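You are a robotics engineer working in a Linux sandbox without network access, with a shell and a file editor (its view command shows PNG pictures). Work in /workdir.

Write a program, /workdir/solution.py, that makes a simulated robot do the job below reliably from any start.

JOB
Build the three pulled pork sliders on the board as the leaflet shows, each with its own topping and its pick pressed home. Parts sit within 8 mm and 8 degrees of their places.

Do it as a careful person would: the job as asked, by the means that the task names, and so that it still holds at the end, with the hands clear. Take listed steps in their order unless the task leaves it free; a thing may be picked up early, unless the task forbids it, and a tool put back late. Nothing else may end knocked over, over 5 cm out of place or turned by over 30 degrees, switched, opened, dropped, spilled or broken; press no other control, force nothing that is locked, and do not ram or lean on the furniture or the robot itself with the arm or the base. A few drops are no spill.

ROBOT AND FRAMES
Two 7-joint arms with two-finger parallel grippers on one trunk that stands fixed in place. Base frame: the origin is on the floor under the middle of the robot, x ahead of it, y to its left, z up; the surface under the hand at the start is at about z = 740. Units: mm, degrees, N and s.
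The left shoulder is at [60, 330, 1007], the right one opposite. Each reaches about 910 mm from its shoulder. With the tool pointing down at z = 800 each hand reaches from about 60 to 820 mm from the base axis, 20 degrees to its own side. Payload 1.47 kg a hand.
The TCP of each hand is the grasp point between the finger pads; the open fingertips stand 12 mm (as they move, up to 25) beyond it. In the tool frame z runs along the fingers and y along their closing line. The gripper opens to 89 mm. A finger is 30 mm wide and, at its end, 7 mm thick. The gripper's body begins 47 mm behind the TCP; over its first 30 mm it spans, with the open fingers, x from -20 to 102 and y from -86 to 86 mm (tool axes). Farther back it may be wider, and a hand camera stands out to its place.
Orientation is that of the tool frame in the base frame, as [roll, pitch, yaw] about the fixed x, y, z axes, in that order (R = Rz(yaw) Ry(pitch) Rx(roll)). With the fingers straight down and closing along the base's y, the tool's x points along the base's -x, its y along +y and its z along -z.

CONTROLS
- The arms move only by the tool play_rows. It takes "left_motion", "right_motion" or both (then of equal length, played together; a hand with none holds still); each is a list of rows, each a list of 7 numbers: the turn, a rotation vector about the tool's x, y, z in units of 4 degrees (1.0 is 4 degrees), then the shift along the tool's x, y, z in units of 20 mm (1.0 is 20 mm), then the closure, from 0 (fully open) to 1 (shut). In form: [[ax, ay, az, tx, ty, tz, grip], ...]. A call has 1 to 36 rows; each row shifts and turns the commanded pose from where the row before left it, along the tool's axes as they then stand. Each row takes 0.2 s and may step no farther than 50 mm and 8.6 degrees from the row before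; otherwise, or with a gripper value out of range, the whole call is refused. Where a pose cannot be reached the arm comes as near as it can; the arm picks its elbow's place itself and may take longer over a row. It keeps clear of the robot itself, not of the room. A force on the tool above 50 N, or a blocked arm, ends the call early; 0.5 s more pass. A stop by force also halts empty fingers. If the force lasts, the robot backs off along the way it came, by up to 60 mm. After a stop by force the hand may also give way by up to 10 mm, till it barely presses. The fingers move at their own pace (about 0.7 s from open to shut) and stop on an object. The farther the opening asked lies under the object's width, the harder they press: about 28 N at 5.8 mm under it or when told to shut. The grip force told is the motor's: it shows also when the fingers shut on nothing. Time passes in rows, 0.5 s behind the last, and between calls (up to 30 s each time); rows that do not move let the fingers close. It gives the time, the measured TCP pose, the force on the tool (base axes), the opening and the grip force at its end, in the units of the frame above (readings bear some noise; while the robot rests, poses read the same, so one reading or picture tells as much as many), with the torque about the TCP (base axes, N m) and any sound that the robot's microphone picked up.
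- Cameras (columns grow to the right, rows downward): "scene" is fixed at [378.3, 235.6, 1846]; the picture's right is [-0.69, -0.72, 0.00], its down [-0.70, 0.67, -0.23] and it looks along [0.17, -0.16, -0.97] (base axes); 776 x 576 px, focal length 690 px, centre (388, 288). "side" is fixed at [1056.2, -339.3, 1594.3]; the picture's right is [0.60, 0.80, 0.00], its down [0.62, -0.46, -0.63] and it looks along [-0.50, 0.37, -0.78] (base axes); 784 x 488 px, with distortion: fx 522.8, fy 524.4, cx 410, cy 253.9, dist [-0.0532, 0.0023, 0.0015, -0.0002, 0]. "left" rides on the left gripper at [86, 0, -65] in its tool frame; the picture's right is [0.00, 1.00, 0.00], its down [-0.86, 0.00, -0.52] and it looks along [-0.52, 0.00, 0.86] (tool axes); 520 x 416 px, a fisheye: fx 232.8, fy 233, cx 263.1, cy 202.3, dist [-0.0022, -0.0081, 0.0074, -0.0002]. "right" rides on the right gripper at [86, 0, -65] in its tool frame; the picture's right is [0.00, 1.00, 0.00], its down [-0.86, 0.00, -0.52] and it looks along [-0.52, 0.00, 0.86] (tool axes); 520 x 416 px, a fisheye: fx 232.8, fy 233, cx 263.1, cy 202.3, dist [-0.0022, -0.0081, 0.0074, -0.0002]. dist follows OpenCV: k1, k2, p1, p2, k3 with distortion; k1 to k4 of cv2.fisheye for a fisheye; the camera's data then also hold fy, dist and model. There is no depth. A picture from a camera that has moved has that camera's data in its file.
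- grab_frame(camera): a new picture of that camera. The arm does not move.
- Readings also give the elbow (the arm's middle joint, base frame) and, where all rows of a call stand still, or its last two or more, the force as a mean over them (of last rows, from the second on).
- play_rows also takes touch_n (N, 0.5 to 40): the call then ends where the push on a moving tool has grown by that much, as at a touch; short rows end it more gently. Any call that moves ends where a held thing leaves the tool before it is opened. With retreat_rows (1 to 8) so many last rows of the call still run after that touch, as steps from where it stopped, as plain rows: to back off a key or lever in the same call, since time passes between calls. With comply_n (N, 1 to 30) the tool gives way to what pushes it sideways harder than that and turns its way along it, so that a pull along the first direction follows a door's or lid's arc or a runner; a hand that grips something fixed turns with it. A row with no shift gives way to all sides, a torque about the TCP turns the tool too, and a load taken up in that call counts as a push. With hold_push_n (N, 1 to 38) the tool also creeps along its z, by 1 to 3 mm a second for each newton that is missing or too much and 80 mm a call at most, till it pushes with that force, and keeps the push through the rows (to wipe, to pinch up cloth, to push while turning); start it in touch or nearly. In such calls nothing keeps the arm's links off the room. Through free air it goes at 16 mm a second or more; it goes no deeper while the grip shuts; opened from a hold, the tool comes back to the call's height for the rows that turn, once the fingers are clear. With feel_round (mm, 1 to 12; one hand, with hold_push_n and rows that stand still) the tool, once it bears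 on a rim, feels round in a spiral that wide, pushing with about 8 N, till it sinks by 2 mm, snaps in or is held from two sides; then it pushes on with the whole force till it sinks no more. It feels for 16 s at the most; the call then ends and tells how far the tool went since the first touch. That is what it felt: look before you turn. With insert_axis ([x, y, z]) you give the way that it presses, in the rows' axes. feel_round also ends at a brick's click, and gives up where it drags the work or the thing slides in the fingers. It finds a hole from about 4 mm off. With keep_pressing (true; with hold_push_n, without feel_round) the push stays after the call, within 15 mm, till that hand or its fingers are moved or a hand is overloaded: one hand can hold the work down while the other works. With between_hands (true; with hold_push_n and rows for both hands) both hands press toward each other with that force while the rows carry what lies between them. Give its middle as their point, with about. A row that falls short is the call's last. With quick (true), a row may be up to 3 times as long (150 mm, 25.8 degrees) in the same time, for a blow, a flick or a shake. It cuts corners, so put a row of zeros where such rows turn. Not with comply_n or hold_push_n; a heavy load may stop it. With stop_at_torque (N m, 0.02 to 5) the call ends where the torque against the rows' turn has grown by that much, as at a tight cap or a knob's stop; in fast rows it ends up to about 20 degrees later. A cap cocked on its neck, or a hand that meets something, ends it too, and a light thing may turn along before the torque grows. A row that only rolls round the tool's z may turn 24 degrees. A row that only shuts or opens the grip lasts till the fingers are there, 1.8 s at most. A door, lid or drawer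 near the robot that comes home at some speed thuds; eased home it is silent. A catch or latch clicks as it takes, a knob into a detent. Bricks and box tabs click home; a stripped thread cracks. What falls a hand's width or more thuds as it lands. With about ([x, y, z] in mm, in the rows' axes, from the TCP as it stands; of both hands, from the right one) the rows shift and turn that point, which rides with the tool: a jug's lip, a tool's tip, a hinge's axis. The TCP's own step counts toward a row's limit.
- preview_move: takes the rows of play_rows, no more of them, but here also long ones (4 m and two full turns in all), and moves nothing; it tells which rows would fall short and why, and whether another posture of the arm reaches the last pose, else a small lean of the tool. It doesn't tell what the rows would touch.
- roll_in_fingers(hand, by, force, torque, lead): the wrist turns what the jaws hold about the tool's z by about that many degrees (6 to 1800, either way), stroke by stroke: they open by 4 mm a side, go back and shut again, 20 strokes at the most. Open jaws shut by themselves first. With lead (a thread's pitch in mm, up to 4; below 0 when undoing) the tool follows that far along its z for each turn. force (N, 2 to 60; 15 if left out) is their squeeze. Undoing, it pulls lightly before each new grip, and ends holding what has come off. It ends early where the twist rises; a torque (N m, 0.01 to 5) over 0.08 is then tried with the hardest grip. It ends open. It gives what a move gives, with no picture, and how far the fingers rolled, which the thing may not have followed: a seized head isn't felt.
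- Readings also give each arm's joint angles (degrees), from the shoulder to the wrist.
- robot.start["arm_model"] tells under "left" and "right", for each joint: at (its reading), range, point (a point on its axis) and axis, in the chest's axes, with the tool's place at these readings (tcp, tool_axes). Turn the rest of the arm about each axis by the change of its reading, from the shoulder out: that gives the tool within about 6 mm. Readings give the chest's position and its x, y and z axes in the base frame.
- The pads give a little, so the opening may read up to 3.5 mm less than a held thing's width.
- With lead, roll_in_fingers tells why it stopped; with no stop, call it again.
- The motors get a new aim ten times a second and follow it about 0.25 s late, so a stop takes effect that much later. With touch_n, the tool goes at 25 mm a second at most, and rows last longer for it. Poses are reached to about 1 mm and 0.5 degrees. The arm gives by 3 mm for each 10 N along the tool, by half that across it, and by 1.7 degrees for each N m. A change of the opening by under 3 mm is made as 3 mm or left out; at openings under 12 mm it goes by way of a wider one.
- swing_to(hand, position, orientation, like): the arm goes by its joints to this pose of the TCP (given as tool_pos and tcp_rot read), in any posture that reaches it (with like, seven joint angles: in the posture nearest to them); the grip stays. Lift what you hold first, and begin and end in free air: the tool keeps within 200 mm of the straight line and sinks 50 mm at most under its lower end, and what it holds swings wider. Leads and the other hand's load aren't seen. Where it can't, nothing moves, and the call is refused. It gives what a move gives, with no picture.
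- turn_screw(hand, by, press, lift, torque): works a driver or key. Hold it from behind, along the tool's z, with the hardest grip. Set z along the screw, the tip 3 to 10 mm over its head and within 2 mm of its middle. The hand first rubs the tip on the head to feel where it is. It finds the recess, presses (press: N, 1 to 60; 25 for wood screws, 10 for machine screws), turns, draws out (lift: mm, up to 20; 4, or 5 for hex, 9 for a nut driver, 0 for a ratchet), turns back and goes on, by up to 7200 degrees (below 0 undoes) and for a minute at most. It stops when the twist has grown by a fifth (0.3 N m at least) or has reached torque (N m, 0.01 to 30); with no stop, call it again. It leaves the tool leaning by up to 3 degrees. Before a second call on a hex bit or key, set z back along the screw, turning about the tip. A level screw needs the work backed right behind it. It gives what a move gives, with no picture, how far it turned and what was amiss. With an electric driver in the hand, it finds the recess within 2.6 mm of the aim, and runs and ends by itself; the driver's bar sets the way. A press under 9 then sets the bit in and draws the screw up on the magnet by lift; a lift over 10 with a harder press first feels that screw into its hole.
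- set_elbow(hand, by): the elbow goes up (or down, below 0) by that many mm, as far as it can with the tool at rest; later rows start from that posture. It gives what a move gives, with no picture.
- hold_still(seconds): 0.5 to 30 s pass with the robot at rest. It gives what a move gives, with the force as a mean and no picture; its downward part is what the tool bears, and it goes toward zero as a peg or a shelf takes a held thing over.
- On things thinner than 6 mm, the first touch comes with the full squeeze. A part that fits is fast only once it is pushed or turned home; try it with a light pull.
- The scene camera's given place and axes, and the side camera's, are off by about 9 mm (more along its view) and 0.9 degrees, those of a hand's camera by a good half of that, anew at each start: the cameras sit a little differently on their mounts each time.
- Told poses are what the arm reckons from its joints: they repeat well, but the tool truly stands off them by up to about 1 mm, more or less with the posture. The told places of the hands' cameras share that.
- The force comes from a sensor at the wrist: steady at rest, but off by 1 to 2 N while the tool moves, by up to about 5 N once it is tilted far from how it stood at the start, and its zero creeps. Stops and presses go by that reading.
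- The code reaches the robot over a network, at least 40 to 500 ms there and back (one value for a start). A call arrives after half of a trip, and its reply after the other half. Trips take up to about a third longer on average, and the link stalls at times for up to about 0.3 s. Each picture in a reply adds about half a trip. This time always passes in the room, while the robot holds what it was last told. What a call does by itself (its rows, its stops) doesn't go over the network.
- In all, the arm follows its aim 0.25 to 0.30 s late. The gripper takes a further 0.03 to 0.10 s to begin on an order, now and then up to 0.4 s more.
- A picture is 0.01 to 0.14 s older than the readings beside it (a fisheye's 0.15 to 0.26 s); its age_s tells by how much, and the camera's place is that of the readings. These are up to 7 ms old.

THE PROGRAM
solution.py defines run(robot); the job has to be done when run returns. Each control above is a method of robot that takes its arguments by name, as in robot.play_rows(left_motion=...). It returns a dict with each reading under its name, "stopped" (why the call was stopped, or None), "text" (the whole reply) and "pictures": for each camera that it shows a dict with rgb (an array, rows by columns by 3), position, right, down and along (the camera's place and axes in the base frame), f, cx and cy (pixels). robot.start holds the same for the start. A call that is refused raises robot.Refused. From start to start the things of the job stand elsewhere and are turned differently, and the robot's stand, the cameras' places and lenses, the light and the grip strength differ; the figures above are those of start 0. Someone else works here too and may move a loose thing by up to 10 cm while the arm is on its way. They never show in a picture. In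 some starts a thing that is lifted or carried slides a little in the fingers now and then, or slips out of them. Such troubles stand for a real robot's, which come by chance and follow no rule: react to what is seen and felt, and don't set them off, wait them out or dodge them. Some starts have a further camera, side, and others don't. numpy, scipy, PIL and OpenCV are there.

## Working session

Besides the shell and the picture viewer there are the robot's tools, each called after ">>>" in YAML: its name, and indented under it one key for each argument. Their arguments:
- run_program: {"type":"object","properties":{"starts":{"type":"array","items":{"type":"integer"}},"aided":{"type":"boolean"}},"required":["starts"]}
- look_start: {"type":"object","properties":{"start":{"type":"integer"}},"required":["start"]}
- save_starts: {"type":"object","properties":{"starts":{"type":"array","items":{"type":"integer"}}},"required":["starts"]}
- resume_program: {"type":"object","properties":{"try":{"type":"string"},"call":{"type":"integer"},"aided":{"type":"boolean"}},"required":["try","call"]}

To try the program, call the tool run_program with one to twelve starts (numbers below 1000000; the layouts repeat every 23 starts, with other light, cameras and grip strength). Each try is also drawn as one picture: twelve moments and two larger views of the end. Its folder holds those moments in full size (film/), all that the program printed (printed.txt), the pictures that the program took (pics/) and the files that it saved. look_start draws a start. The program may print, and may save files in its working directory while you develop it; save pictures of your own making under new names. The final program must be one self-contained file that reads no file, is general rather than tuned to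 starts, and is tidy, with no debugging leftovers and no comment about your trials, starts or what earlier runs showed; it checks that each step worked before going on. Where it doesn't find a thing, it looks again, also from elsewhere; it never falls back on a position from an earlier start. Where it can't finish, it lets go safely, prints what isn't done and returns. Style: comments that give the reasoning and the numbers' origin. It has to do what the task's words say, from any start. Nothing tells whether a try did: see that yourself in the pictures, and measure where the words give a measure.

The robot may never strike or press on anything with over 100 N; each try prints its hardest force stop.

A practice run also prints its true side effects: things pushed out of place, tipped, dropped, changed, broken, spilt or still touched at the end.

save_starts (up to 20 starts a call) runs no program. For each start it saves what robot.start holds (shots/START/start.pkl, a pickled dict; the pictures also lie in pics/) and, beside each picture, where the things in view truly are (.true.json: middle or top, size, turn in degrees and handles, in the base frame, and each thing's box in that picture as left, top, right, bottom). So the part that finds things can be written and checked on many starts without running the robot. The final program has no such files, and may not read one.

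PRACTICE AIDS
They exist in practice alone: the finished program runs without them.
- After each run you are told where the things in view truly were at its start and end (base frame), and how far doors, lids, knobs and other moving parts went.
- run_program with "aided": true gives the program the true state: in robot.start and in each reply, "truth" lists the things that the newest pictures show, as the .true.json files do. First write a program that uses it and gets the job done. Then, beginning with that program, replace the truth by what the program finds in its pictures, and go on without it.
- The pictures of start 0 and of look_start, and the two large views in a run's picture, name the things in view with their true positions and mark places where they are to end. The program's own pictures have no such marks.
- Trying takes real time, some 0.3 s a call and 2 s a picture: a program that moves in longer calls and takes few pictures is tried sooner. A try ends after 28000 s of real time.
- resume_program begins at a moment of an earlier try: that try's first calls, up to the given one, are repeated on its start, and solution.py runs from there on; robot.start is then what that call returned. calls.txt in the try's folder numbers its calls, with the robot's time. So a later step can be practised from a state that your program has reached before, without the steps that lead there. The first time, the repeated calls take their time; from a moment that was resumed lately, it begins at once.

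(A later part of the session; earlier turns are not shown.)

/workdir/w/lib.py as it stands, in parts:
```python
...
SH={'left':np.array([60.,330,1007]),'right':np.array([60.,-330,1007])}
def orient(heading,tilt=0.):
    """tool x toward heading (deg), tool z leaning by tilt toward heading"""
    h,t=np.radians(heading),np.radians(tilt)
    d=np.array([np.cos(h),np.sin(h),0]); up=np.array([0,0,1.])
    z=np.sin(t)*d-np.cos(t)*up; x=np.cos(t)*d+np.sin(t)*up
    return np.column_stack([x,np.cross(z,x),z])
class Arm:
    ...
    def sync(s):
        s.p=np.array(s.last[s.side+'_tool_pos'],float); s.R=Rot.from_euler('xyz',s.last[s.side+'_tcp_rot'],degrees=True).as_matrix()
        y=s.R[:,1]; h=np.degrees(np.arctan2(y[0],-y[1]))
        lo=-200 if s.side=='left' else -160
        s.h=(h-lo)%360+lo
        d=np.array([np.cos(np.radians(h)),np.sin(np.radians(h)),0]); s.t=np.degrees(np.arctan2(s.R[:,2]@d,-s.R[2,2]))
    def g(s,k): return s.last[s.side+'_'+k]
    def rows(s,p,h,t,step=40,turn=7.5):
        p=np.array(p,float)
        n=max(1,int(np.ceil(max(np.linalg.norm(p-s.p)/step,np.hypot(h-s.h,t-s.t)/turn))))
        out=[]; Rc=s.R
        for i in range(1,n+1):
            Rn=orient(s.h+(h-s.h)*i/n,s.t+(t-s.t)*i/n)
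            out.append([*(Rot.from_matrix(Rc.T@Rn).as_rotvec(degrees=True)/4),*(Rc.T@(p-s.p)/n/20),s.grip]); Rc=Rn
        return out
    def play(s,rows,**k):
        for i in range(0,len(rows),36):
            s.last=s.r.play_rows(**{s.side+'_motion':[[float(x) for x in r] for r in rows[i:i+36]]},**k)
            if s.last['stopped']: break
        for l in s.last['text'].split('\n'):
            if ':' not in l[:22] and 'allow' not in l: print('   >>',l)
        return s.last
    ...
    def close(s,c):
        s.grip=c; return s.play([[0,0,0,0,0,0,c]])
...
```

View /workdir/w/a.png

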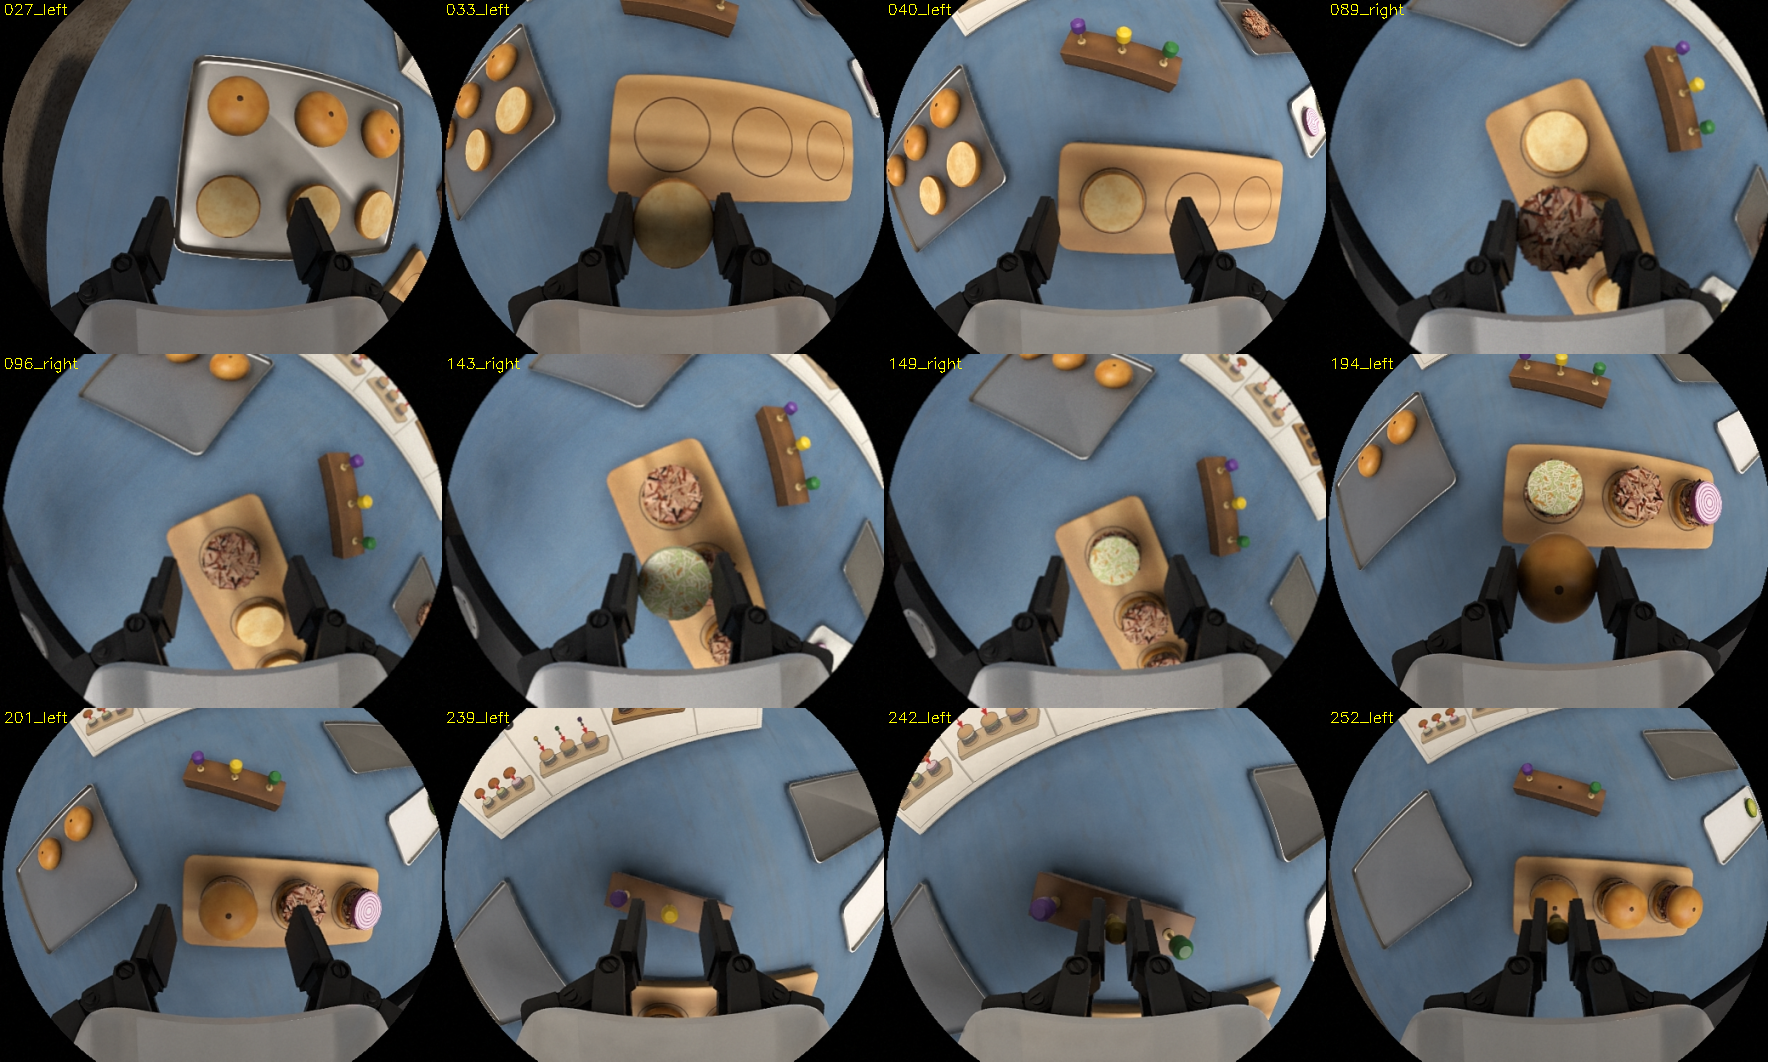

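```bash
cd /workdir; cat > w/e6.py <<'E'
def tip(gap): return np.interp(gap,[0,18,48.8,58,71,88.8],[25,25.5,23.3,21.9,18.7,12.7])
T=30.
def head(A,c): return np.degrees(np.arctan2(c[1]-SH[A.side][1],c[0]-60))
def dirv(h): return np.array([np.cos(np.radians(h)),np.sin(np.radians(h)),0])
def tcp(c,zc,h,gap,s=3.): return np.array([c[0],c[1],zc])-s*dirv(h)-orient(h,T)@np.array([-15,0,tip(gap)])
P={'bun bottom':(58,16,51.5),'bun top':(58,27,51.5),'pulled pork portion':(54,18,51.3),'coleslaw portion':(50,10,46.2),'pickle slice':(48,10,42.5),'onion slice':(50,10,47.2)}
HOME={'left':([440,540,980],29),'right':([440,-540,980],-29)}
def run(robot):
    L=Arm(robot,'left'); Rr=Arm(robot,'right'); data=[]; known=[dict(t) for t in robot.start['truth']]
    def go(A,p,h=None,t=T,**k):
        A.sync(); h=A.h if h is None else h
        A.play(A.rows(p,h,t,k.pop('step',40))+[[0,0,0,0,0,0,A.grip]],**k); A.sync()
        if A.last.get('heard'): print('   HEARD',A.last['heard'],A.last['t'])
    def up(A,z): go(A,[A.p[0],A.p[1],z])
    def gap(A,g):
        for i in range(3):
            A.close(1-g/89)
            if not A.last['stopped']: break
    def pic(A,tag,skip=None):
        r=robot.grab_frame(camera=A if isinstance(A,str) else A.side)
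        (cam,p),=r['pictures'].items(); p=dict(p); p['rgb']=cv2.imencode('.png',p['rgb'])[1]
        data.append(dict(tag=tag,cam=cam,pic=p,truth=r['truth'],state=None if isinstance(A,str) else {k:A.g(k) for k in('tool_pos','tcp_rot','finger_gap')}))
        for t in r['truth']:
            same=[k for k in known if k['name']==t['name']]
            d=[np.linalg.norm(np.subtract(k['centre'],t['centre'])) for k in same]
            if not d or min(d)>3:
                if t['name']!=skip: print('   NEW/MOVED',tag,L.last['t'],Rr.last['t'],t['name'],t['centre'],t['tilt'],t['yaw'],'nearest',same[int(np.argmin(d))]['centre'] if d else None)
                known.append(t)
        return r['truth']
    def camera_at(A,c,h,t,dist,back=0):
        R=orient(h,t); along=R@[-0.516,0,0.857]
        go(A,np.array(c)-along*dist-R@[86,0,-65]-back*dirv(h),h,t)
    def park(A): go(A,HOME[A.side][0],HOME[A.side][1]); print('park',A.g('joint angles'))
    try:
        for A in (L,Rr): park(A)
        tr=pic('scene','scene'); pic(L,'park'); pic(Rr,'park')
        b=[t for t in tr if t['name']=='slider board'][0]
        for A in (Rr,L):
            c=[*b['centre'][:2],758]; h=head(A,c); gap(A,89)
            for dh,t,d in ((0,30,300),(-45,30,230),(0,50,230),(45,30,230),(0,15,250)):
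                camera_at(A,c,h+dh,t,d,25); pic(A,'cal')
            if A is Rr: up(A,950); park(A)
        def rings(tr):
            nonlocal b
            b=([t for t in tr if t['name']=='slider board']+[b])[0]; u=dirv(b['yaw'])[:2]
            return [np.array(b['centre'][:2])+k*88*u for k in (-1,0,1)]
        z=758
        for A,names in ((L,['bun bottom']*3),(Rr,['pulled pork portion']*3),(Rr,['coleslaw portion','pickle slice','onion slice']),(L,['bun top']*3)):
            for k,name in enumerate(names):
              dia,ht,ask=P[name]
              for attempt in range(3):
                tr=pic('scene','scene',name) if k==0 or attempt else tr0
                if k==0 or attempt: tr0=tr
                rg=rings([]); loose=lambda tr:[t for t in tr if t['name']==name and min(np.linalg.norm(t['centre'][:2]-r) for r in rg)>8]
                cs=loose(tr)
                if not cs: print('NONE',name); break
                t=cs[0]; A.grip=1-(dia+14)/89
                for j in range(3):
                    c=np.array(t['centre']); h=head(A,c)
                    camera_at(A,[c[0],c[1],c[2]+ht/2],h,T,200,10); tr=pic(A,'over')
                    t=min(loose(tr),key=lambda t:np.linalg.norm(t['centre']-c))
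                    if np.linalg.norm(t['centre']-c)>3: continue
                    p=tcp(c,t['foot_top_z'][0]+1.5,h,ask); go(A,p+[0,0,ht+20]); tr=pic(A,'hover')
                    t=min(loose(tr),key=lambda t:np.linalg.norm(t['centre']-c))
                    if np.linalg.norm(t['centre']-c)<3: break
                    up(A,880)
                tr0=[u for u in tr0 if u is not cs[0]]
                go(A,p,step=4,touch_n=4); gap(A,ask); f0=(A.g('finger_gap'),A.g('finger_force'))
                A.sync(); rel=A.R.T@(c-A.p)
                carry=max(820,z+ht+12)+27
                up(A,carry); f1=(A.g('finger_gap'),A.g('finger_force'))
                h=head(A,rg[k]); q=tcp(rg[k],z+1.5,h,ask)
                go(A,[*(q-60*dirv(h))[:2],carry],h); tr=pic(A,'before',name); rg=rings(tr)
                held=[t for t in tr if t['name']==name and np.linalg.norm(t['centre']-A.p)<50]
                f2=(A.g('finger_gap'),A.g('finger_force'))
                if not held:
                    print(name,k,'LOST',f0,f1,f2,[(t['centre'],t['tilt']) for t in tr if t['name']==name]); up(A,900); continue
                slid=np.array(held[0]['centre'])-(A.p+A.R@rel)
                q=tcp(rg[k],z+1.5,h,ask)-[slid[0],slid[1],0]
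                go(A,[*q[:2],carry]); go(A,q+[0,0,10],step=15); pic(A,'low',name); go(A,q,step=2,touch_n=4); f3=(A.g('finger_gap'),A.g('finger_force'))
                gap(A,dia+12); up(A,carry); camera_at(A,[*rg[k],z+ht],h,T,170,10); tr=pic(A,'after',name)
                got=[(np.array(t['centre'])-[*rg[k],z+ht/2],t['tilt']) for t in tr if t['name']==name and np.linalg.norm(t['centre'][:2]-rg[k])<30]
                print(name,k,f0,f1,f2,f3,'slid',slid,held[0]['tilt'],'got',*got)
                if got: break
            z+=ht
            if name!='pulled pork portion' and name!='bun top': up(A,950); park(A)
        last=L
        for k,name in enumerate(['yellow pick','green pick','purple pick']):
            c=[t for t in known if t['name']==name][-1]['centre']
            A=min((L,Rr),key=lambda A:np.linalg.norm((c-SH[A.side])[:2]))
            if A is not last: up(last,950); park(last); last=A
            h=head(A,c); A.grip=1-40/89
            camera_at(A,[c[0],c[1],807],h,T,220,10); tr=pic(A,'pick over'); c=[t for t in tr if t['name']==name][0]['centre']
            camera_at(A,[c[0],c[1],807],h,T,150,10); pic(A,'pick over')
            p=tcp(c,786,h,14,4); go(A,p+[0,0,32]); tr=pic(A,'pick hover'); c=[t for t in tr if t['name']==name][0]['centre']
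            p=tcp(c,786,h,14,4); go(A,p+[0,0,32]); go(A,p,step=4,touch_n=4); gap(A,0); A.sync(); rel=A.R.T@(c-A.p); pic(A,'pick grip',name)
            go(A,A.p+[0,0,30],step=5); up(A,925); tr=pic(A,'pick up',name)
            h=head(A,rg[k]); q=tcp(rg[k],z+39,h,14,4)
            go(A,[*(q-35*dirv(h))[:2],925],h); tr=pic(A,'pick before',name); rg=rings(tr)
            held=[t for t in tr if t['name']==name]
            print(name,A.side,A.g('finger_gap'),A.g('finger_force'),[(np.array(t['centre'])-(A.p+A.R@rel),t['tilt']) for t in held],A.g('joint angles'))
            if A.g('finger_gap')<8: continue
            c=[t for t in tr if t['name']=='bun top' and np.linalg.norm(t['centre'][:2]-rg[k])<30][0]['centre']
            q=np.array([c[0],c[1],z+30])-A.R@rel
            go(A,[*q[:2],925]); go(A,q+[0,0,5],step=10); pic(A,'pick low',name); go(A,q-[0,0,24],step=1.2,touch_n=2.5); print('   sank',q[2]-A.p[2])
            if q[2]-A.p[2]>10:
                for i in range(10):
                    A.play([[0,0,0,*(A.R.T@[0,0,-1]/20),1]]+[[0,0,0,0,0,0,1]]*2)
                    if A.last.get('heard'): print('   heard',A.last['heard'],A.g('wrist_force'),i); break
            gap(A,34); A.sync(); up(A,930); camera_at(A,[c[0],c[1],868],h,T,170,10); tr=pic(A,'pick after',name); print('  ',[(t['centre'],t['tilt']) for t in tr if t['name']==name])
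        up(A,980); park(A); pic('scene','scene')
    finally:
        pickle.dump(data,open('data.pkl','wb'))
E
cat w/lib.py w/e6.py | sed -e "s/print('   >>',l)/print('   >>',s.last['t'],l[:90])/" > solution.py
```

```text
(no output)
```

>>> run_program:
  starts: [2,4,8,10]
  aided: true

```text
start 2: the program ran to its end; ended at 496 s after 321 calls; force stops 0; side effects: ws topping1 broken; picture: runs/009_start2/film.png
truly, at the start (base frame, mm): slider board middle [661.0, 105.0, 749.0], turned -84.0 degrees; bun bottom middle [587.0, 508.0, 752.0], turned -89.0 degrees; pulled pork portion middle [713.0, -123.0, 753.0], turned -97.0 degrees; coleslaw portion middle [540.0, -238.0, 749.0], turned -96.0 degrees; bun top middle [681.0, 510.0, 757.0], turned -89.0 degrees; bun bottom middle [589.0, 423.0, 752.0], turned -89.0 degrees; pulled pork portion middle [704.0, -208.0, 753.0], turned -97.0 degrees; pickle slice middle [532.0, -316.0, 749.0], turned -96.0 degrees; bun top middle [683.0, 426.0, 757.0], turned -89.0 degrees; bun bottom middle [592.0, 338.0, 752.0], turned -89.0 degrees; pulled pork portion middle [694.0, -292.0, 753.0], turned -97.0 degrees; onion slice middle [549.0, -161.0, 749.0], turned -96.0 degrees; bun top middle [686.0, 341.0, 757.0], turned -89.0 degrees; yellow pick middle [770.0, 100.0, 777.0], turned -90.0 degrees; green pick middle [770.0, 55.0, 777.0], turned -90.0 degrees; purple pick middle [770.0, 145.0, 777.0], turned -90.0 degrees
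truly, at the end (base frame, mm): slider board middle [662.0, 105.0, 749.0], turned -84.0 degrees; bun bottom middle [651.0, 192.0, 766.0], turned -120.0 degrees; pulled pork portion middle [653.0, 191.0, 783.0], turned -72.0 degrees; coleslaw portion middle [654.0, 192.0, 797.0], turned -65.0 degrees; bun top middle [652.0, 191.0, 815.0], turned -117.0 degrees; bun bottom middle [703.0, 71.0, 765.0], turned -115.0 degrees; pulled pork portion middle [706.0, 68.0, 781.0], turned -67.0 degrees; pickle slice middle [707.0, 62.0, 793.0], turned -55.0 degrees; bun top middle [702.0, 67.0, 810.0], turned -109.0 degrees; bun bottom middle [670.0, 5.0, 766.0], turned -118.0 degrees; pulled pork portion middle [671.0, 1.0, 783.0], turned -73.0 degrees; onion slice middle [671.0, -2.0, 797.0], turned -87.0 degrees; bun top middle [653.0, 43.0, 788.0], turned -137.0 degrees; yellow pick middle [770.0, 100.0, 777.0], turned -90.0 degrees; green pick middle [770.0, 55.0, 777.0], turned -90.0 degrees; purple pick middle [770.0, 145.0, 777.0], turned -90.0 degrees
2.0, 67.0, 810.0], 0), ([653.0, 43.0, 788.0], 61)]
   >> 434.0 left hand out of reach, approached as far as the arm can: row 3 (row 3: joint 1 at its end
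   >> 435.8 left hand out of reach, approached as far as the arm can: row 1 (row 1: joint 1 at its end
   >> 437.5 left hand out of reach, approached as far as the arm can: row 1 (row 1: joint 1 at its end
   >> 439.3 left hand out of reach, approached as far as the arm can: row 1 (row 1: joint 1 at its end
   >> 440.8 left hand out of reach, approached as far as the arm can: row 3 (row 3: joint 1 at its end
   >> 444.2 left hand out of reach, approached as far as the arm can: row 2 (row 2: joint 1 at its end
   >> 445.6 left hand out of reach, approached as far as the arm can: row 1 (row 1: joint 1 at its end
yellow pick left 0.0 23.0 [(array([  86.4, -108.4,  -27.7]), 0)] [145.3, -68.9, -84.0, 99.3, 87.4, -74.7, -123.9]
   >> 450.6 left hand out of reach, approached as far as the arm can: row 4 (row 4: joint 1 at its end
   >> 452.4 left hand out of reach, approached as far as the arm can: row 1 (row 1: joint 1 at its end
   >> 454.1 left hand out of reach, approached as far as the arm can: row 1 (row 1: joint 1 at its end
   >> 455.8 left hand out of reach, approached as far as the arm can: row 1 (row 1: joint 1 at its end
   >> 467.1 left hand out of reach, approached as far as the arm can: row 1 (row 1: joint 1 at its end
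   >> 468.3 left hand out of reach, approached as far as the arm can: row 1 (row 1: joint 1 at its end
green pick left 0.0 22.1 [(array([111.3, -11.3, -61.1]), 0)] [159.1, -72.5, -83.9, 88.1, 84.5, -76.6, -130.3]
   >> 472.9 left hand out of reach, approached as far as the arm can: row 3 (row 3: joint 1 at its end
   >> 476.7 left hand out of reach, approached as far as the arm can: row 1 (row 1: joint 1 at its end
   >> 478.5 left hand out of reach, approached as far as the arm can: row 1 (row 1: joint 1 at its end
   >> 486.2 left hand out of reach, approached as far as the arm can: row 3 (row 3: joint 1 at its end
   >> 487.3 left hand out of reach, approached as far as the arm can: row 1 (row 1: joint 1 at its end
   >> 489.9 left hand out of reach, approached as far as the arm can: row 5 (row 5: joint 1 at its end
purple pick left 0.0 23.0 [(array([107. , 115.3, -94.4]), 0)] [175.2, -70.1, -92.3, 67.3, 90.7, -71.8, -140.9]
   >> 491.6 left hand out of reach, approached as far as the arm can: row 1 (row 1: joint 1 at its end
park [81.1, -60.8, -65.9, 128.5, 99.3, -76.2, -111.6]

start 4: the program crashed; ended at 519 s after 366 calls; force stops 0; side effects: ws pick0 is still touched; picture: runs/009_start4/film.png
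truly, at the start (base frame, mm): slider board middle [615.0, 73.0, 749.0], turned -169.0 degrees; bun bottom middle [552.0, 430.0, 752.0], turned -92.0 degrees; pulled pork portion middle [711.0, -147.0, 753.0], turned -75.0 degrees; coleslaw portion middle [527.0, -235.0, 749.0], turned -72.0 degrees; bun top middle [646.0, 426.0, 757.0], turned -92.0 degrees; bun bottom middle [549.0, 345.0, 752.0], turned -92.0 degrees; pulled pork portion middle [733.0, -229.0, 753.0], turned -75.0 degrees; pickle slice middle [551.0, -309.0, 749.0], turned -72.0 degrees; bun top middle [643.0, 342.0, 757.0], turned -92.0 degrees; bun bottom middle [546.0, 260.0, 752.0], turned -92.0 degrees; pulled pork portion middle [755.0, -311.0, 753.0], turned -75.0 degrees; onion slice middle [503.0, -160.0, 749.0], turned -72.0 degrees; bun top middle [640.0, 257.0, 757.0], turned -92.0 degrees; yellow pick middle [803.0, 5.0, 777.0], turned -90.0 degrees; green pick middle [802.0, -40.0, 777.0], turned -90.0 degrees; purple pick middle [803.0, 50.0, 777.0], turned -90.0 degrees
truly, at the end (base frame, mm): slider board middle [615.0, 73.0, 749.0], turned -169.0 degrees; bun bottom middle [719.0, 119.0, 766.0], turned -123.0 degrees; pulled pork portion middle [695.0, 71.0, 784.0], turned 36.0 degrees; coleslaw portion middle [661.0, 57.0, 783.0], turned -90.0 degrees; bun top middle [775.0, 109.0, 759.0], turned -69.0 degrees; bun bottom middle [628.0, 67.0, 765.0], turned -120.0 degrees; pulled pork portion middle [630.0, 67.0, 782.0], turned -45.0 degrees; pickle slice middle [610.0, 73.0, 796.0], turned -32.0 degrees; bun top middle [615.0, 73.0, 814.0], turned -118.0 degrees; bun bottom middle [528.0, 56.0, 766.0], turned -111.0 degrees; pulled pork portion middle [530.0, 57.0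, 783.0], turned -37.0 degrees; onion slice middle [529.0, 56.0, 797.0], turned 23.0 degrees; bun top middle [528.0, 57.0, 815.0], turned -115.0 degrees; yellow pick middle [670.0, 102.0, 886.0], turned -88.0 degrees; green pick middle [802.0, -41.0, 777.0], turned -90.0 degrees; purple pick middle [803.0, 49.0, 777.0], turned -90.0 degrees
ED before 137.7 286.6 bun bottom [628.0, 67.0, 766.0] 0 -120.0 nearest [622.0, 72.0, 764.0]
   NEW/MOVED before 137.7 286.6 pulled pork portion [630.0, 67.0, 782.0] 0 -45.0 nearest [624.0, 72.0, 779.0]
coleslaw portion 0 LOST (47.3, 1.5) (46.4, 0.0) (46.4, 0.0) [([661.0, 57.0, 783.0], 83)]
   >> 288.1 right hand out of reach, approached as far as the arm can: row 1 (row 1: the arm is stretc
   >> 301.5 stopped in row 7 (right hand): the held thing left the tool; the commanded pose is now the
pickle slice 1 LOST (43.1, 2.3) (43.1, 1.6) (42.5, 0.1) [([560.0, -128.0, 752.0], 18)]
pickle slice 1 (43.6, 2.7) (43.1, 1.8) (43.1, 1.4) (43.1, 1.5) slid [ 1.3  0.2 -0.5] 18 got (array([-5.,  0., -1.]), 0)
   >> 340.8 stopped in row 3 (right hand): the held thing left the tool; the commanded pose is now the
onion slice 2 (48.0, 2.2) (48.0, 2.1) (48.0, 2.0) (46.9, 0.0) slid [-0.1  0.   0.2] 0 got
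onion slice 2 (48.8, 3.7) (48.8, 3.3) (48.8, 3.3) (48.8, 3.4) slid [-0.2 -0.2 -0.3] 179 got (array([ 0.4, -0.2,  0. ]), 180)
park [48.5, 44.6, -111.5, 125.9, -111.3, -61.3, 117.8]
   >> 397.9 stopped in row 6 (left hand): the held thing left the tool; the commanded pose is now the 
bun top 0 (51.9, 1.7) (51.9, 1.4) (51.9, 1.6) (52.4, 2.7) slid [-1.1 -0.4  0.1] 0 got
   >> 421.8 stopped in row 5 (left hand): the force on the tool changed by as much as was asked; the c
bun top 0 (52.4, 2.8) (51.9, 2.2) (51.9, 2.2) (52.4, 2.0) slid [0.9 0.6 1. ] 0 got
   >> 446.3 stopped in row 6 (left hand): the force on the tool changed by as much as was asked; the c
bun top 0 (52.4, 2.3) (52.4, 1.7) (52.4, 1.4) (52.4, 2.2) slid [0.2 1.2 0.2] 0 got
bun top 1 (52.4, 2.8) (52.4, 2.0) (52.4, 1.3) (52.4, 1.6) slid [0.7 0.2 0.2] 0 got (array([ 0. ,  0. , -1.5]), 0)
bun top 2 (51.9, 2.3) (51.9, 1.9) (51.9, 2.1) (51.9, 2.4) slid [-0.  -1.2  1.2] 0 got (array([-0.6,  0.8, -0.5]), 0)
yellow pick left 14.1 27.7 [(array([ 0.1,  0.3, -0.5]), 1)] [57.4, 25.1, -39.2, 109.4, 35.4, 23.8, -24.8]
Traceback (most recent call last):
  File "solution.py", line 150, in run
    c=[t for t in tr if t['name']=='bun top' and np.linalg.norm(t['centre'][:2]-rg[k])<30][0]['centre']
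      ~~~~~~~~~~~~~~~~~~~~~~~~~~~~~~~~~~~~~~~~~~~~~~~~~~~~~~~~~~~~~~~~~~~~~~~~~~~~~~~~~~~~^^^
IndexError: list index out of range

start 8: the program ran to its end; ended at 480 s after 342 calls; force stops 0; side effects: none; picture: runs/009_start8/film.png
truly, at the start (base frame, mm): slider board middle [505.0, 75.0, 749.0], turned 31.0 degrees; bun bottom middle [540.0, 455.0, 752.0], turned -74.0 degrees; pulled pork portion middle [662.0, -144.0, 753.0], turned -81.0 degrees; coleslaw portion middle [447.0, -207.0, 749.0], turned -61.0 degrees; bun top middle [631.0, 481.0, 757.0], turned -74.0 degrees; bun bottom middle [564.0, 374.0, 752.0], turned -74.0 degrees; pulled pork portion middle [674.0, -228.0, 753.0], turned -81.0 degrees; pickle slice middle [486.0, -275.0, 749.0], turned -61.0 degrees; bun top middle [654.0, 399.0, 757.0], turned -74.0 degrees; bun bottom middle [587.0, 292.0, 752.0], turned -74.0 degrees; pulled pork portion middle [687.0, -312.0, 753.0], turned -81.0 degrees; onion slice middle [409.0, -140.0, 749.0], turned -61.0 degrees; bun top middle [677.0, 318.0, 757.0], turned -74.0 degrees; yellow pick middle [733.0, 9.0, 777.0], turned -124.0 degrees; green pick middle [708.0, -28.0, 777.0], turned -124.0 degrees; purple pick middle [758.0, 47.0, 777.0], turned -124.0 degrees
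truly, at the end (base frame, mm): slider board middle [505.0, 75.0, 749.0], turned 31.0 degrees; bun bottom middle [540.0, 455.0, 752.0], turned -74.0 degrees; pulled pork portion middle [431.0, 28.0, 767.0], turned -56.0 degrees; coleslaw portion middle [429.0, 30.0, 781.0], turned -33.0 degrees; bun top middle [427.0, 28.0, 799.0], turned -128.0 degrees; bun bottom middle [564.0, 374.0, 752.0], turned -74.0 degrees; pulled pork portion middle [504.0, 75.0, 767.0], turned -48.0 degrees; pickle slice middle [486.0, -275.0, 749.0], turned -61.0 degrees; bun top middle [504.0, 75.0, 789.0], turned -108.0 degrees; bun bottom middle [587.0, 292.0, 752.0], turned -74.0 degrees; pulled pork portion middle [581.0, 121.0, 767.0], turned -41.0 degrees; onion slice middle [580.0, 122.0, 781.0], turned -50.0 degrees; bun top middle [581.0, 125.0, 799.0], turned -98.0 degrees; yellow pick middle [733.0, 9.0, 777.0], turned -124.0 degrees; green pick middle [504.0, 75.0, 813.0], turned -112.0 degrees; purple pick middle [758.0, 47.0, 777.0], turned -124.0 degrees
(47.3, 2.6) (47.3, 2.9) slid [ 0.6  0.  -0.2] 0 got (array([ -0.6,   1.3, -16. ]), 0)
NONE pickle slice
   NEW/MOVED after 161.8 291.4 bun tray [609.0, 386.0, 746.0] 0 -74.0 nearest None
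onion slice 2 (47.9, 3.2) (47.9, 3.5) (47.9, 3.4) (47.9, 3.1) slid [-1.3  0.8 -0.6] 0 got (array([ -0.4,   1.7, -16. ]), 0)
park [-30.1, -24.8, 1.4, 150.6, 0.7, 24.5, -0.5]
bun top 0 (51.2, 3.1) (51.2, 2.4) (51.2, 2.8) (51.2, 2.8) slid [ 0.7 -0.8  0.5] 0 got (array([ -2.6,  -1.7, -16.5]), 0)
bun top 1 (52.0, 2.1) (52.0, 1.3) (52.0, 1.8) (52.0, 1.1) slid [ 0.5 -0.4  0.5] 0 got (array([ -1. ,   0. , -26.5]), 0)
bun top 2 (51.2, 6.2) (52.4, 1.9) (52.4, 1.4) (52.4, 2.3) slid [ 0.6 -1.2  1.8] 0 got (array([  0.6,   4.7, -16.5]), 0)
   >> 378.6 left hand out of reach, approached as far as the arm can: row 5 (row 5: the arm is stretch
   >> 382.3 left hand out of reach, approached as far as the arm can: row 1 (row 1: the arm is stretch
   >> 383.9 left hand out of reach, approached as far as the arm can: row 1 (row 1: the arm is stretch
   >> 385.2 left hand out of reach, approached as far as the arm can: row 2 (row 2: the arm is stretch
   >> 388.8 left hand out of reach, approached as far as the arm can: row 3 (row 3: the arm is stretch
   >> 389.9 left hand out of reach, approached as far as the arm can: row 1 (row 1: the arm is stretch
yellow pick left 0.0 22.7 [(array([301.7, -17.8, -70. ]), 0)] [-43.2, 23.7, 102.3, 130.0, 123.1, -37.5, -123.2]
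park [-105.6, 45.5, 111.1, 126.5, 110.2, -61.5, -117.2]
green pick right 13.9 28.7 [(array([ 0.1,  0.6, -0.1]), 1)] [2.0, 7.3, 39.6, 130.2, -15.1, 14.7, 11.6]
   sank 23.80651989297928
   [([504.0, 75.0, 813.0], 0)]
park [-40.2, -25.4, 11.8, 150.9, 12.0, 24.3, -9.0]
   >> 459.4 left hand out of reach, approached as far as the arm can: row 14 (row 14: the arm is stret
   >> 463.6 left hand out of reach, approached as far as the arm can: row 1 (row 1: the arm is stretch
   >> 465.2 left hand out of reach, approached as far as the arm can: row 1 (row 1: the arm is stretch
   >> 466.5 left hand out of reach, approached as far as the arm can: row 2 (row 2: the arm is stretch
   >> 469.9 left hand out of reach, approached as far as the arm can: row 3 (row 3: the arm is stretch
   >> 471.0 left hand out of reach, approached as far as the arm can: row 1 (row 1: the arm is stretch
purple pick left 0.0 23.0 [(array([167.6, -69.4, -69.2]), 0)] [-34.4, 63.0, 97.3, 113.7, 90.5, -70.7, -116.3]
park [-99.5, 58.3, 113.4, 127.6, 100.9, -73.8, -112.7]

start 10: the program ran to its end; ended at 382 s after 295 calls; force stops 0; side effects: none; picture: runs/009_start10/film.png
truly, at the start (base frame, mm): slider board middle [558.0, 47.0, 749.0], turned 56.0 degrees; bun bottom middle [501.0, 457.0, 752.0], turned -88.0 degrees; pulled pork portion middle [702.0, -194.0, 753.0], turned -85.0 degrees; coleslaw portion middle [520.0, -286.0, 749.0], turned -72.0 degrees; bun top middle [595.0, 460.0, 757.0], turned -88.0 degrees; bun bottom middle [503.0, 372.0, 752.0], turned -88.0 degrees; pulled pork portion middle [710.0, -279.0, 753.0], turned -85.0 degrees; pickle slice middle [544.0, -360.0, 749.0], turned -72.0 degrees; bun top middle [597.0, 375.0, 757.0], turned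 -88.0 degrees; bun bottom middle [506.0, 287.0, 752.0], turned -88.0 degrees; pulled pork portion middle [718.0, -363.0, 753.0], turned -85.0 degrees; onion slice middle [496.0, -212.0, 749.0], turned -72.0 degrees; bun top middle [600.0, 290.0, 757.0], turned -88.0 degrees; yellow pick middle [783.0, -20.0, 777.0], turned -89.0 degrees; green pick middle [783.0, -65.0, 777.0], turned -89.0 degrees; purple pick middle [782.0, 25.0, 777.0], turned -89.0 degrees
truly, at the end (base frame, mm): slider board middle [558.0, 47.0, 749.0], turned 56.0 degrees; bun bottom middle [509.0, -28.0, 766.0], turned -143.0 degrees; pulled pork portion middle [508.0, -26.0, 783.0], turned -67.0 degrees; coleslaw portion middle [510.0, -26.0, 797.0], turned -44.0 degrees; bun top middle [510.0, -26.0, 815.0], turned -140.0 degrees; bun bottom middle [560.0, 48.0, 766.0], turned -124.0 degrees; pulled pork portion middle [558.0, 47.0, 783.0], turned -52.0 degrees; pickle slice middle [558.0, 47.0, 797.0], turned -31.0 degrees; bun top middle [556.0, 46.0, 815.0], turned -123.0 degrees; bun bottom middle [608.0, 119.0, 766.0], turned -104.0 degrees; pulled pork portion middle [607.0, 119.0, 783.0], turned -42.0 degrees; onion slice middle [606.0, 118.0, 797.0], turned -48.0 degrees; bun top middle [606.0, 119.0, 815.0], turned -104.0 degrees; yellow pick middle [783.0, -20.0, 777.0], turned -89.0 degrees; green pick middle [783.0, -65.0, 777.0], turned -89.0 degrees; purple pick middle [782.0, 25.0, 777.0], turned -89.0 degrees
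 0.1] 0 got (array([-1.2, -1. , -0.5]), 0)
park [-111.1, 36.9, 111.3, 125.9, 118.0, -53.9, -121.9]
   >> 331.2 right hand out of reach, approached as far as the arm can: row 14 (row 14: the arm is stre
   >> 332.4 right hand out of reach, approached as far as the arm can: row 1 (row 1: the arm is stretc
   >> 333.5 right hand out of reach, approached as far as the arm can: row 1 (row 1: the arm is stretc
   >> 334.6 right hand out of reach, approached as far as the arm can: row 1 (row 1: the arm is stretc
   >> 336.8 right hand out of reach, approached as far as the arm can: row 2 (row 2: the arm is stretc
   >> 339.4 right hand out of reach, approached as far as the arm can: row 2 (row 2: the arm is stretc
yellow pick right 0.0 23.1 [(array([251. , -62.6,  -4.7]), 0)] [92.9, 66.3, -100.9, 118.3, -88.7, -73.9, 114.3]
   >> 345.6 right hand out of reach, approached as far as the arm can: row 7 (row 7: the arm is stretc
   >> 346.7 right hand out of reach, approached as far as the arm can: row 1 (row 1: the arm is stretc
   >> 347.8 right hand out of reach, approached as far as the arm can: row 1 (row 1: the arm is stretc
   >> 348.9 right hand out of reach, approached as far as the arm can: row 1 (row 1: the arm is stretc
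   >> 350.2 right hand out of reach, approached as far as the arm can: row 3 (row 3: the arm is stretc
   >> 353.0 right hand out of reach, approached as far as the arm can: row 3 (row 3: the arm is stretc
   >> 353.9 right hand out of reach, approached as far as the arm can: row 1 (row 1: the arm is stretc
green pick right 0.0 23.1 [(array([ 190.5, -120.7,  -24.7]), 0)] [82.8, 63.5, -90.2, 94.6, -92.5, -68.9, 126.7]
park [47.3, 46.0, -111.0, 126.5, -109.2, -62.3, 116.4]
   >> 365.2 left hand out of reach, approached as far as the arm can: row 14 (row 14: the arm is stret
   >> 366.2 left hand out of reach, approached as far as the arm can: row 1 (row 1: the arm is stretch
   >> 367.4 left hand out of reach, approached as far as the arm can: row 1 (row 1: the arm is stretch
   >> 368.5 left hand out of reach, approached as far as the arm can: row 1 (row 1: the arm is stretch
   >> 370.7 left hand out of reach, approached as far as the arm can: row 2 (row 2: the arm is stretch
   >> 373.5 left hand out of reach, approached as far as the arm can: row 3 (row 3: the arm is stretch
purple pick left 0.0 22.5 [(array([139.1, -36.3,  -6.1]), 0)] [-31.1, 64.2, 95.1, 106.5, 90.2, -71.1, -120.0]
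park [-99.6, 57.9, 113.4, 127.8, 101.0, -73.8, -112.4]
```

```bash
cd /workdir; for s in 2 4; do echo == $s; grep -v 'out of reach' runs/009_start$s/printed.txt | grep -v 'NEW/MOVED.*\(tray\|dish\|holder\)' | sed -e 's/array//g' -e 's/\.0\b//g' -e 's/; the c.*//' | cut -c1-140 | head -38; done; grep -c 'out of reach' runs/009_start*/printed.txt; grep -h 'nearest None' runs/009_start*/printed.txt | cut -c1-100
```

```text
== 2
park [-2.6, -28, -27.2, 150.5, -27, 26.5, 19.7]
park [-37.9, -25.5, 9.4, 151, 9.7, 24.3, -7.1]
park [-141.6, 53.1, 120.4, 145.3, -67.7, 51.7, 46.9]
bun bottom 0 (51.9, 1.8) (51.9, 1.5) (51.9, 1.6) (51.9, 1.9) slid [ 0.9 -0.1 -0.1] 0 got (([-0.8, -0.5,  0. ]), 0)
bun bottom 1 (52.8, 2.1) (52.5, 1.4) (52.5, 1.3) (52.5, 1) slid [ 0.9 -0.2  0.2] 0 got (([0., 0., 0.]), 0)
bun bottom 2 (52.5, 2.1) (52.5, 2.2) (52.5, 1.9) (52.5, 1.6) slid [ 0.4  0.6 -0.2] 0 got (([-0.2, -0.5,  0. ]), 0)
park [-10.5, -4.4, -16.9, 118.3, 176.6, -35.8, -176.5]
pulled pork portion 0 (52.8, 4.3) (52.8, 3.9) (52.8, 3.9) (52.8, 3.9) slid [-0.3  1.5 -0.2] 0 got (([ 1.2, -1.5,  0. ]), 0)
pulled pork portion 1 (52.8, 3.4) (52.8, 3.4) (52.8, 2.9) (52.8, 3.6) slid [ 1.2 -2.1 -0.3] 0 got (([-1.,  2.,  0.]), 0)
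   >> 211.9 stopped in row 1 (right hand): the held thing left the tool
pulled pork portion 2 (51.3, 14.5) (51.9, 3.2) (51.9, 3.4) (51.9, 2.8) slid [ 0.6 -1.   0.3] 0 got (([0.8, 1.5, 0. ]), 0)
coleslaw portion 0 (47.6, 4) (47.6, 4.4) (47.6, 4.6) (47.6, 4.7) slid [-0.6  0.6  0.8] 1 got (([ 2.2, -0.5,  0. ]), 0)
pickle slice 1 (43.2, 1.7) (43.2, 2.1) (43.2, 1.5) (43.2, 1.4) slid [ 0.1  0.1 -0.7] 0 got (([0., 0., 0.]), 0)
onion slice 2 (48.1, 2.2) (48.1, 2.4) (48.1, 2.5) (48.1, 2.4) slid [-0.1 -0.4  0. ] 1 got (([ 0.8, -0.5,  0. ]), 0)
park [-136.4, 60.9, 118.9, 145.1, -73.6, 59.5, 50.1]
bun top 0 (51.9, 2.1) (51.9, 1.9) (51.9, 2.3) (51.9, 1.4) slid [0.4 0.9 0.2] 0 got (([ 0.2, -1.5, -0.5]), 0)
bun top 1 (52.5, 2.3) (52.5, 1.8) (52.5, 1.5) (52.5, 1.4) slid [ 0.5 -0.1  0.8] 0 got (([-1. ,  0. , -0.5]), 0)
bun top 2 (51.9, 1.9) (51.9, 1.8) (51.9, 2.2) (51.9, 1.5) slid [-0.1  1.  -0.8] 0 got
   NEW/MOVED hover 399.6 310 bun bottom [671, 95, 764] 1 -117 nearest [661, 105, 766]
   NEW/MOVED hover 399.6 310 pulled pork portion [673, 92, 779] 1 -70 nearest [660, 107, 783]
   NEW/MOVED hover 399.6 310 pickle slice [673, 88, 792] 4 -59 nearest [661, 105, 797]
   NEW/MOVED hover 399.6 310 bun top [669, 92, 806] 3 -116 nearest [660, 105, 815]
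   NEW/MOVED hover 399.6 310 bun bottom [670, 13, 766] 0 -117 nearest [670, 17, 766]
   NEW/MOVED hover 399.6 310 pulled pork portion [670, 11, 783] 0 -72 nearest [671, 19, 783]
   NEW/MOVED hover 399.6 310 onion slice [670, 10, 797] 0 -86 nearest [671, 17, 797]
   NEW/MOVED hover 399.6 310 bun top [652, 53, 788] 79 -167 nearest [651, 65, 786]
   NEW/MOVED over 403.2 310 bun top [670, 92, 811] 0 -116 nearest [669, 92, 806]
   NEW/MOVED hover 405.6 310 bun bottom [684, 81, 764] 0 -117 nearest [671, 95, 764]
   NEW/MOVED hover 405.6 310 pulled pork portion [686, 78, 778] 1 -70 nearest [673, 92, 779]
   NEW/MOVED hover 405.6 310 pickle slice [686, 74, 791] 4 -57 nearest [673, 88, 792]
   NEW/MOVED hover 405.6 310 bun top [679, 79, 806] 7 -112 nearest [669, 92, 806]
   NEW/MOVED hover 405.6 310 bun bottom [670, 5, 766] 0 -118 nearest [670, 13, 766]
   NEW/MOVED hover 405.6 310 pulled pork portion [670, 1, 783] 0 -73 nearest [670, 11, 783]
   NEW/MOVED hover 405.6 310 onion slice [671, -2, 797] 0 -87 nearest [670, 10, 797]
   NEW/MOVED hover 405.6 310 bun top [652, 42, 789] 63 -140 nearest [652, 53, 788]
   NEW/MOVED over 409.2 310 pulled pork portion [687, 78, 781] 0 -69 nearest [686, 78, 778]
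   NEW/MOVED over 409.2 310 bun top [682, 78, 810] 0 -111 nearest [679, 79, 806]
   NEW/MOVED hover 411.6 310 bun bottom [701, 74, 764] 0 -119 nearest [684, 81, 764]
== 4
park [-4.3, -27.7, -25.6, 150.4, -24.7, 26.5, 18.1]
park [-6.7, -27, -23.3, 150.6, -22, 25.8, 16]
park [45.9, 48.7, -111.7, 127.3, -107.1, -65.1, 114.8]
bun bottom 0 (52.4, 1.6) (52.4, 2) (52.4, 1.7) (52.4, 2.1) slid [0.2 1.2 0.4] 0 got (([ 0.6, -0.8,  0. ]), 0)
bun bottom 1 (51.9, 2.5) (51.9, 1.7) (51.9, 2.1) (51.9, 1) slid [0.3 0.2 0.4] 1 got (([ 0., -1.,  0.]), 0)
bun bottom 2 (52.8, 2.3) (52.8, 1.9) (52.4, 1.9) (52.4, 1.8) slid [1.  0.3 0.6] 2 got (([-0.6,  0.8,  0. ]), 0)
park [109.6, 32.7, -138.4, 148.9, 42.1, 31.5, -30.6]
   NEW/MOVED after 137.7 162.1 bun bottom [704, 92, 766] 0 -122 nearest [702, 89, 766]
pulled pork portion 0 (52.8, 4.3) (52.8, 3.8) (52.8, 4.3) (52.8, 4.1) slid [0.1 0.3 0.3] 1 got
pulled pork portion 0 LOST (51.3, 0) (51.3, 0) (51.3, 0) [([677, 34, 784], 90), ([733, -229, 753], 0), ([755, -311, 753], 0)]
pulled pork portion 0 LOST (51.3, 0) (51.3, 0.1) (51.3, 0.1) [([677, 34, 784], 90), ([733, -229, 753], 0), ([755, -311, 753], 0)]
pulled pork portion 1 (52.8, 3.3) (52.4, 2) (52.4, 2.3) (52.4, 2.3) slid [-0.   0.9 -0.9] 1 got (([ 0., -1.,  0.]), 0)
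pulled pork portion 2 (52.4, 2.9) (52.4, 2.9) (52.4, 2.7) (52.4, 2.8) slid [ 0.  -0.1 -0.1] 0 got (([0.4, 0.8, 0. ]), 0)
coleslaw portion 0 (47.5, 3.1) (47.5, 3.3) (47.5, 2.9) (47.5, 2.9) slid [ 0.9 -0.5 -0. ] 1 got
   NEW/MOVED hover 137.7 267.8 bun bottom [714, 111, 766] 0 -126 nearest [704, 92, 766]
   NEW/MOVED hover 137.7 267.8 pulled pork portion [695, 59, 784] 90 56 nearest [677, 33, 784]
   NEW/MOVED hover 137.7 267.8 pulled pork portion [616, 73, 780] 1 -44 nearest [615, 72, 783]
   >> 269.7 stopped in row 3 (right hand): the force on the tool changed by as much as was asked; the 
   NEW/MOVED before 137.7 273.4 bun bottom [717, 115, 766] 0 -125 nearest [714, 111, 766]
   NEW/MOVED before 137.7 273.4 pulled pork portion [695, 66, 784] 90 46 nearest [695, 59, 784]
   NEW/MOVED before 137.7 273.4 bun bottom [619, 71, 766] 0 -119 nearest [615, 72, 766]
   NEW/MOVED before 137.7 273.4 pulled pork portion [621, 70, 782] 0 -44 nearest [616, 73, 780]
coleslaw portion 0 LOST (47.3, 1.4) (46.4, 0.1) (46.4, 0.1) [([655, 59, 782], 68)]
   NEW/MOVED hover 137.7 280.6 bun bottom [622, 72, 764] 0 -121 nearest [619, 71, 766]
   NEW/MOVED hover 137.7 280.6 pulled pork portion [624, 72, 779] 0 -46 nearest [621, 70, 782]
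   NEW/MOVED before 137.7 286.6 bun bottom [719, 119, 766] 0 -123 nearest [717, 115, 766]
   NEW/MOVED before 137.7 286.6 pulled pork portion [695, 71, 784] 90 36 nearest [695, 66, 784]
   NEW/MOVED before 137.7 286.6 bun bottom [628, 67, 766] 0 -120 nearest [622, 72, 764]
   NEW/MOVED before 137.7 286.6 pulled pork portion [630, 67, 782] 0 -45 nearest [624, 72, 779]
coleslaw portion 0 LOST (47.3, 1.5) (46.4, 0) (46.4, 0) [([661, 57, 783], 83)]
   >> 301.5 stopped in row 7 (right hand): the held thing left the tool
pickle slice 1 LOST (43.1, 2.3) (43.1, 1.6) (42.5, 0.1) [([560, -128, 752], 18)]
pickle slice 1 (43.6, 2.7) (43.1, 1.8) (43.1, 1.4) (43.1, 1.5) slid [ 1.3  0.2 -0.5] 18 got (([-5.,  0., -1.]), 0)
   >> 340.8 stopped in row 3 (right hand): the held thing left the tool
onion slice 2 (48, 2.2) (48, 2.1) (48, 2) (46.9, 0) slid [-0.1  0.   0.2] 0 got
onion slice 2 (48.8, 3.7) (48.8, 3.3) (48.8, 3.3) (48.8, 3.4) slid [-0.2 -0.2 -0.3] 179 got (([ 0.4, -0.2,  0. ]), 180)
park [48.5, 44.6, -111.5, 125.9, -111.3, -61.3, 117.8]
   >> 397.9 stopped in row 6 (left hand): the held thing left the tool
runs/009_start10/printed.txt:22
runs/009_start2/printed.txt:25
runs/009_start4/printed.txt:22
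runs/009_start8/printed.txt:61
   NEW/MOVED scene 161.8 240.3 pick holder [733.0, 9.0, 754.0] 0 -124.0 nearest None
   NEW/MOVED after 161.8 291.4 bun tray [609.0, 386.0, 746.0] 0 -74.0 nearest None
```

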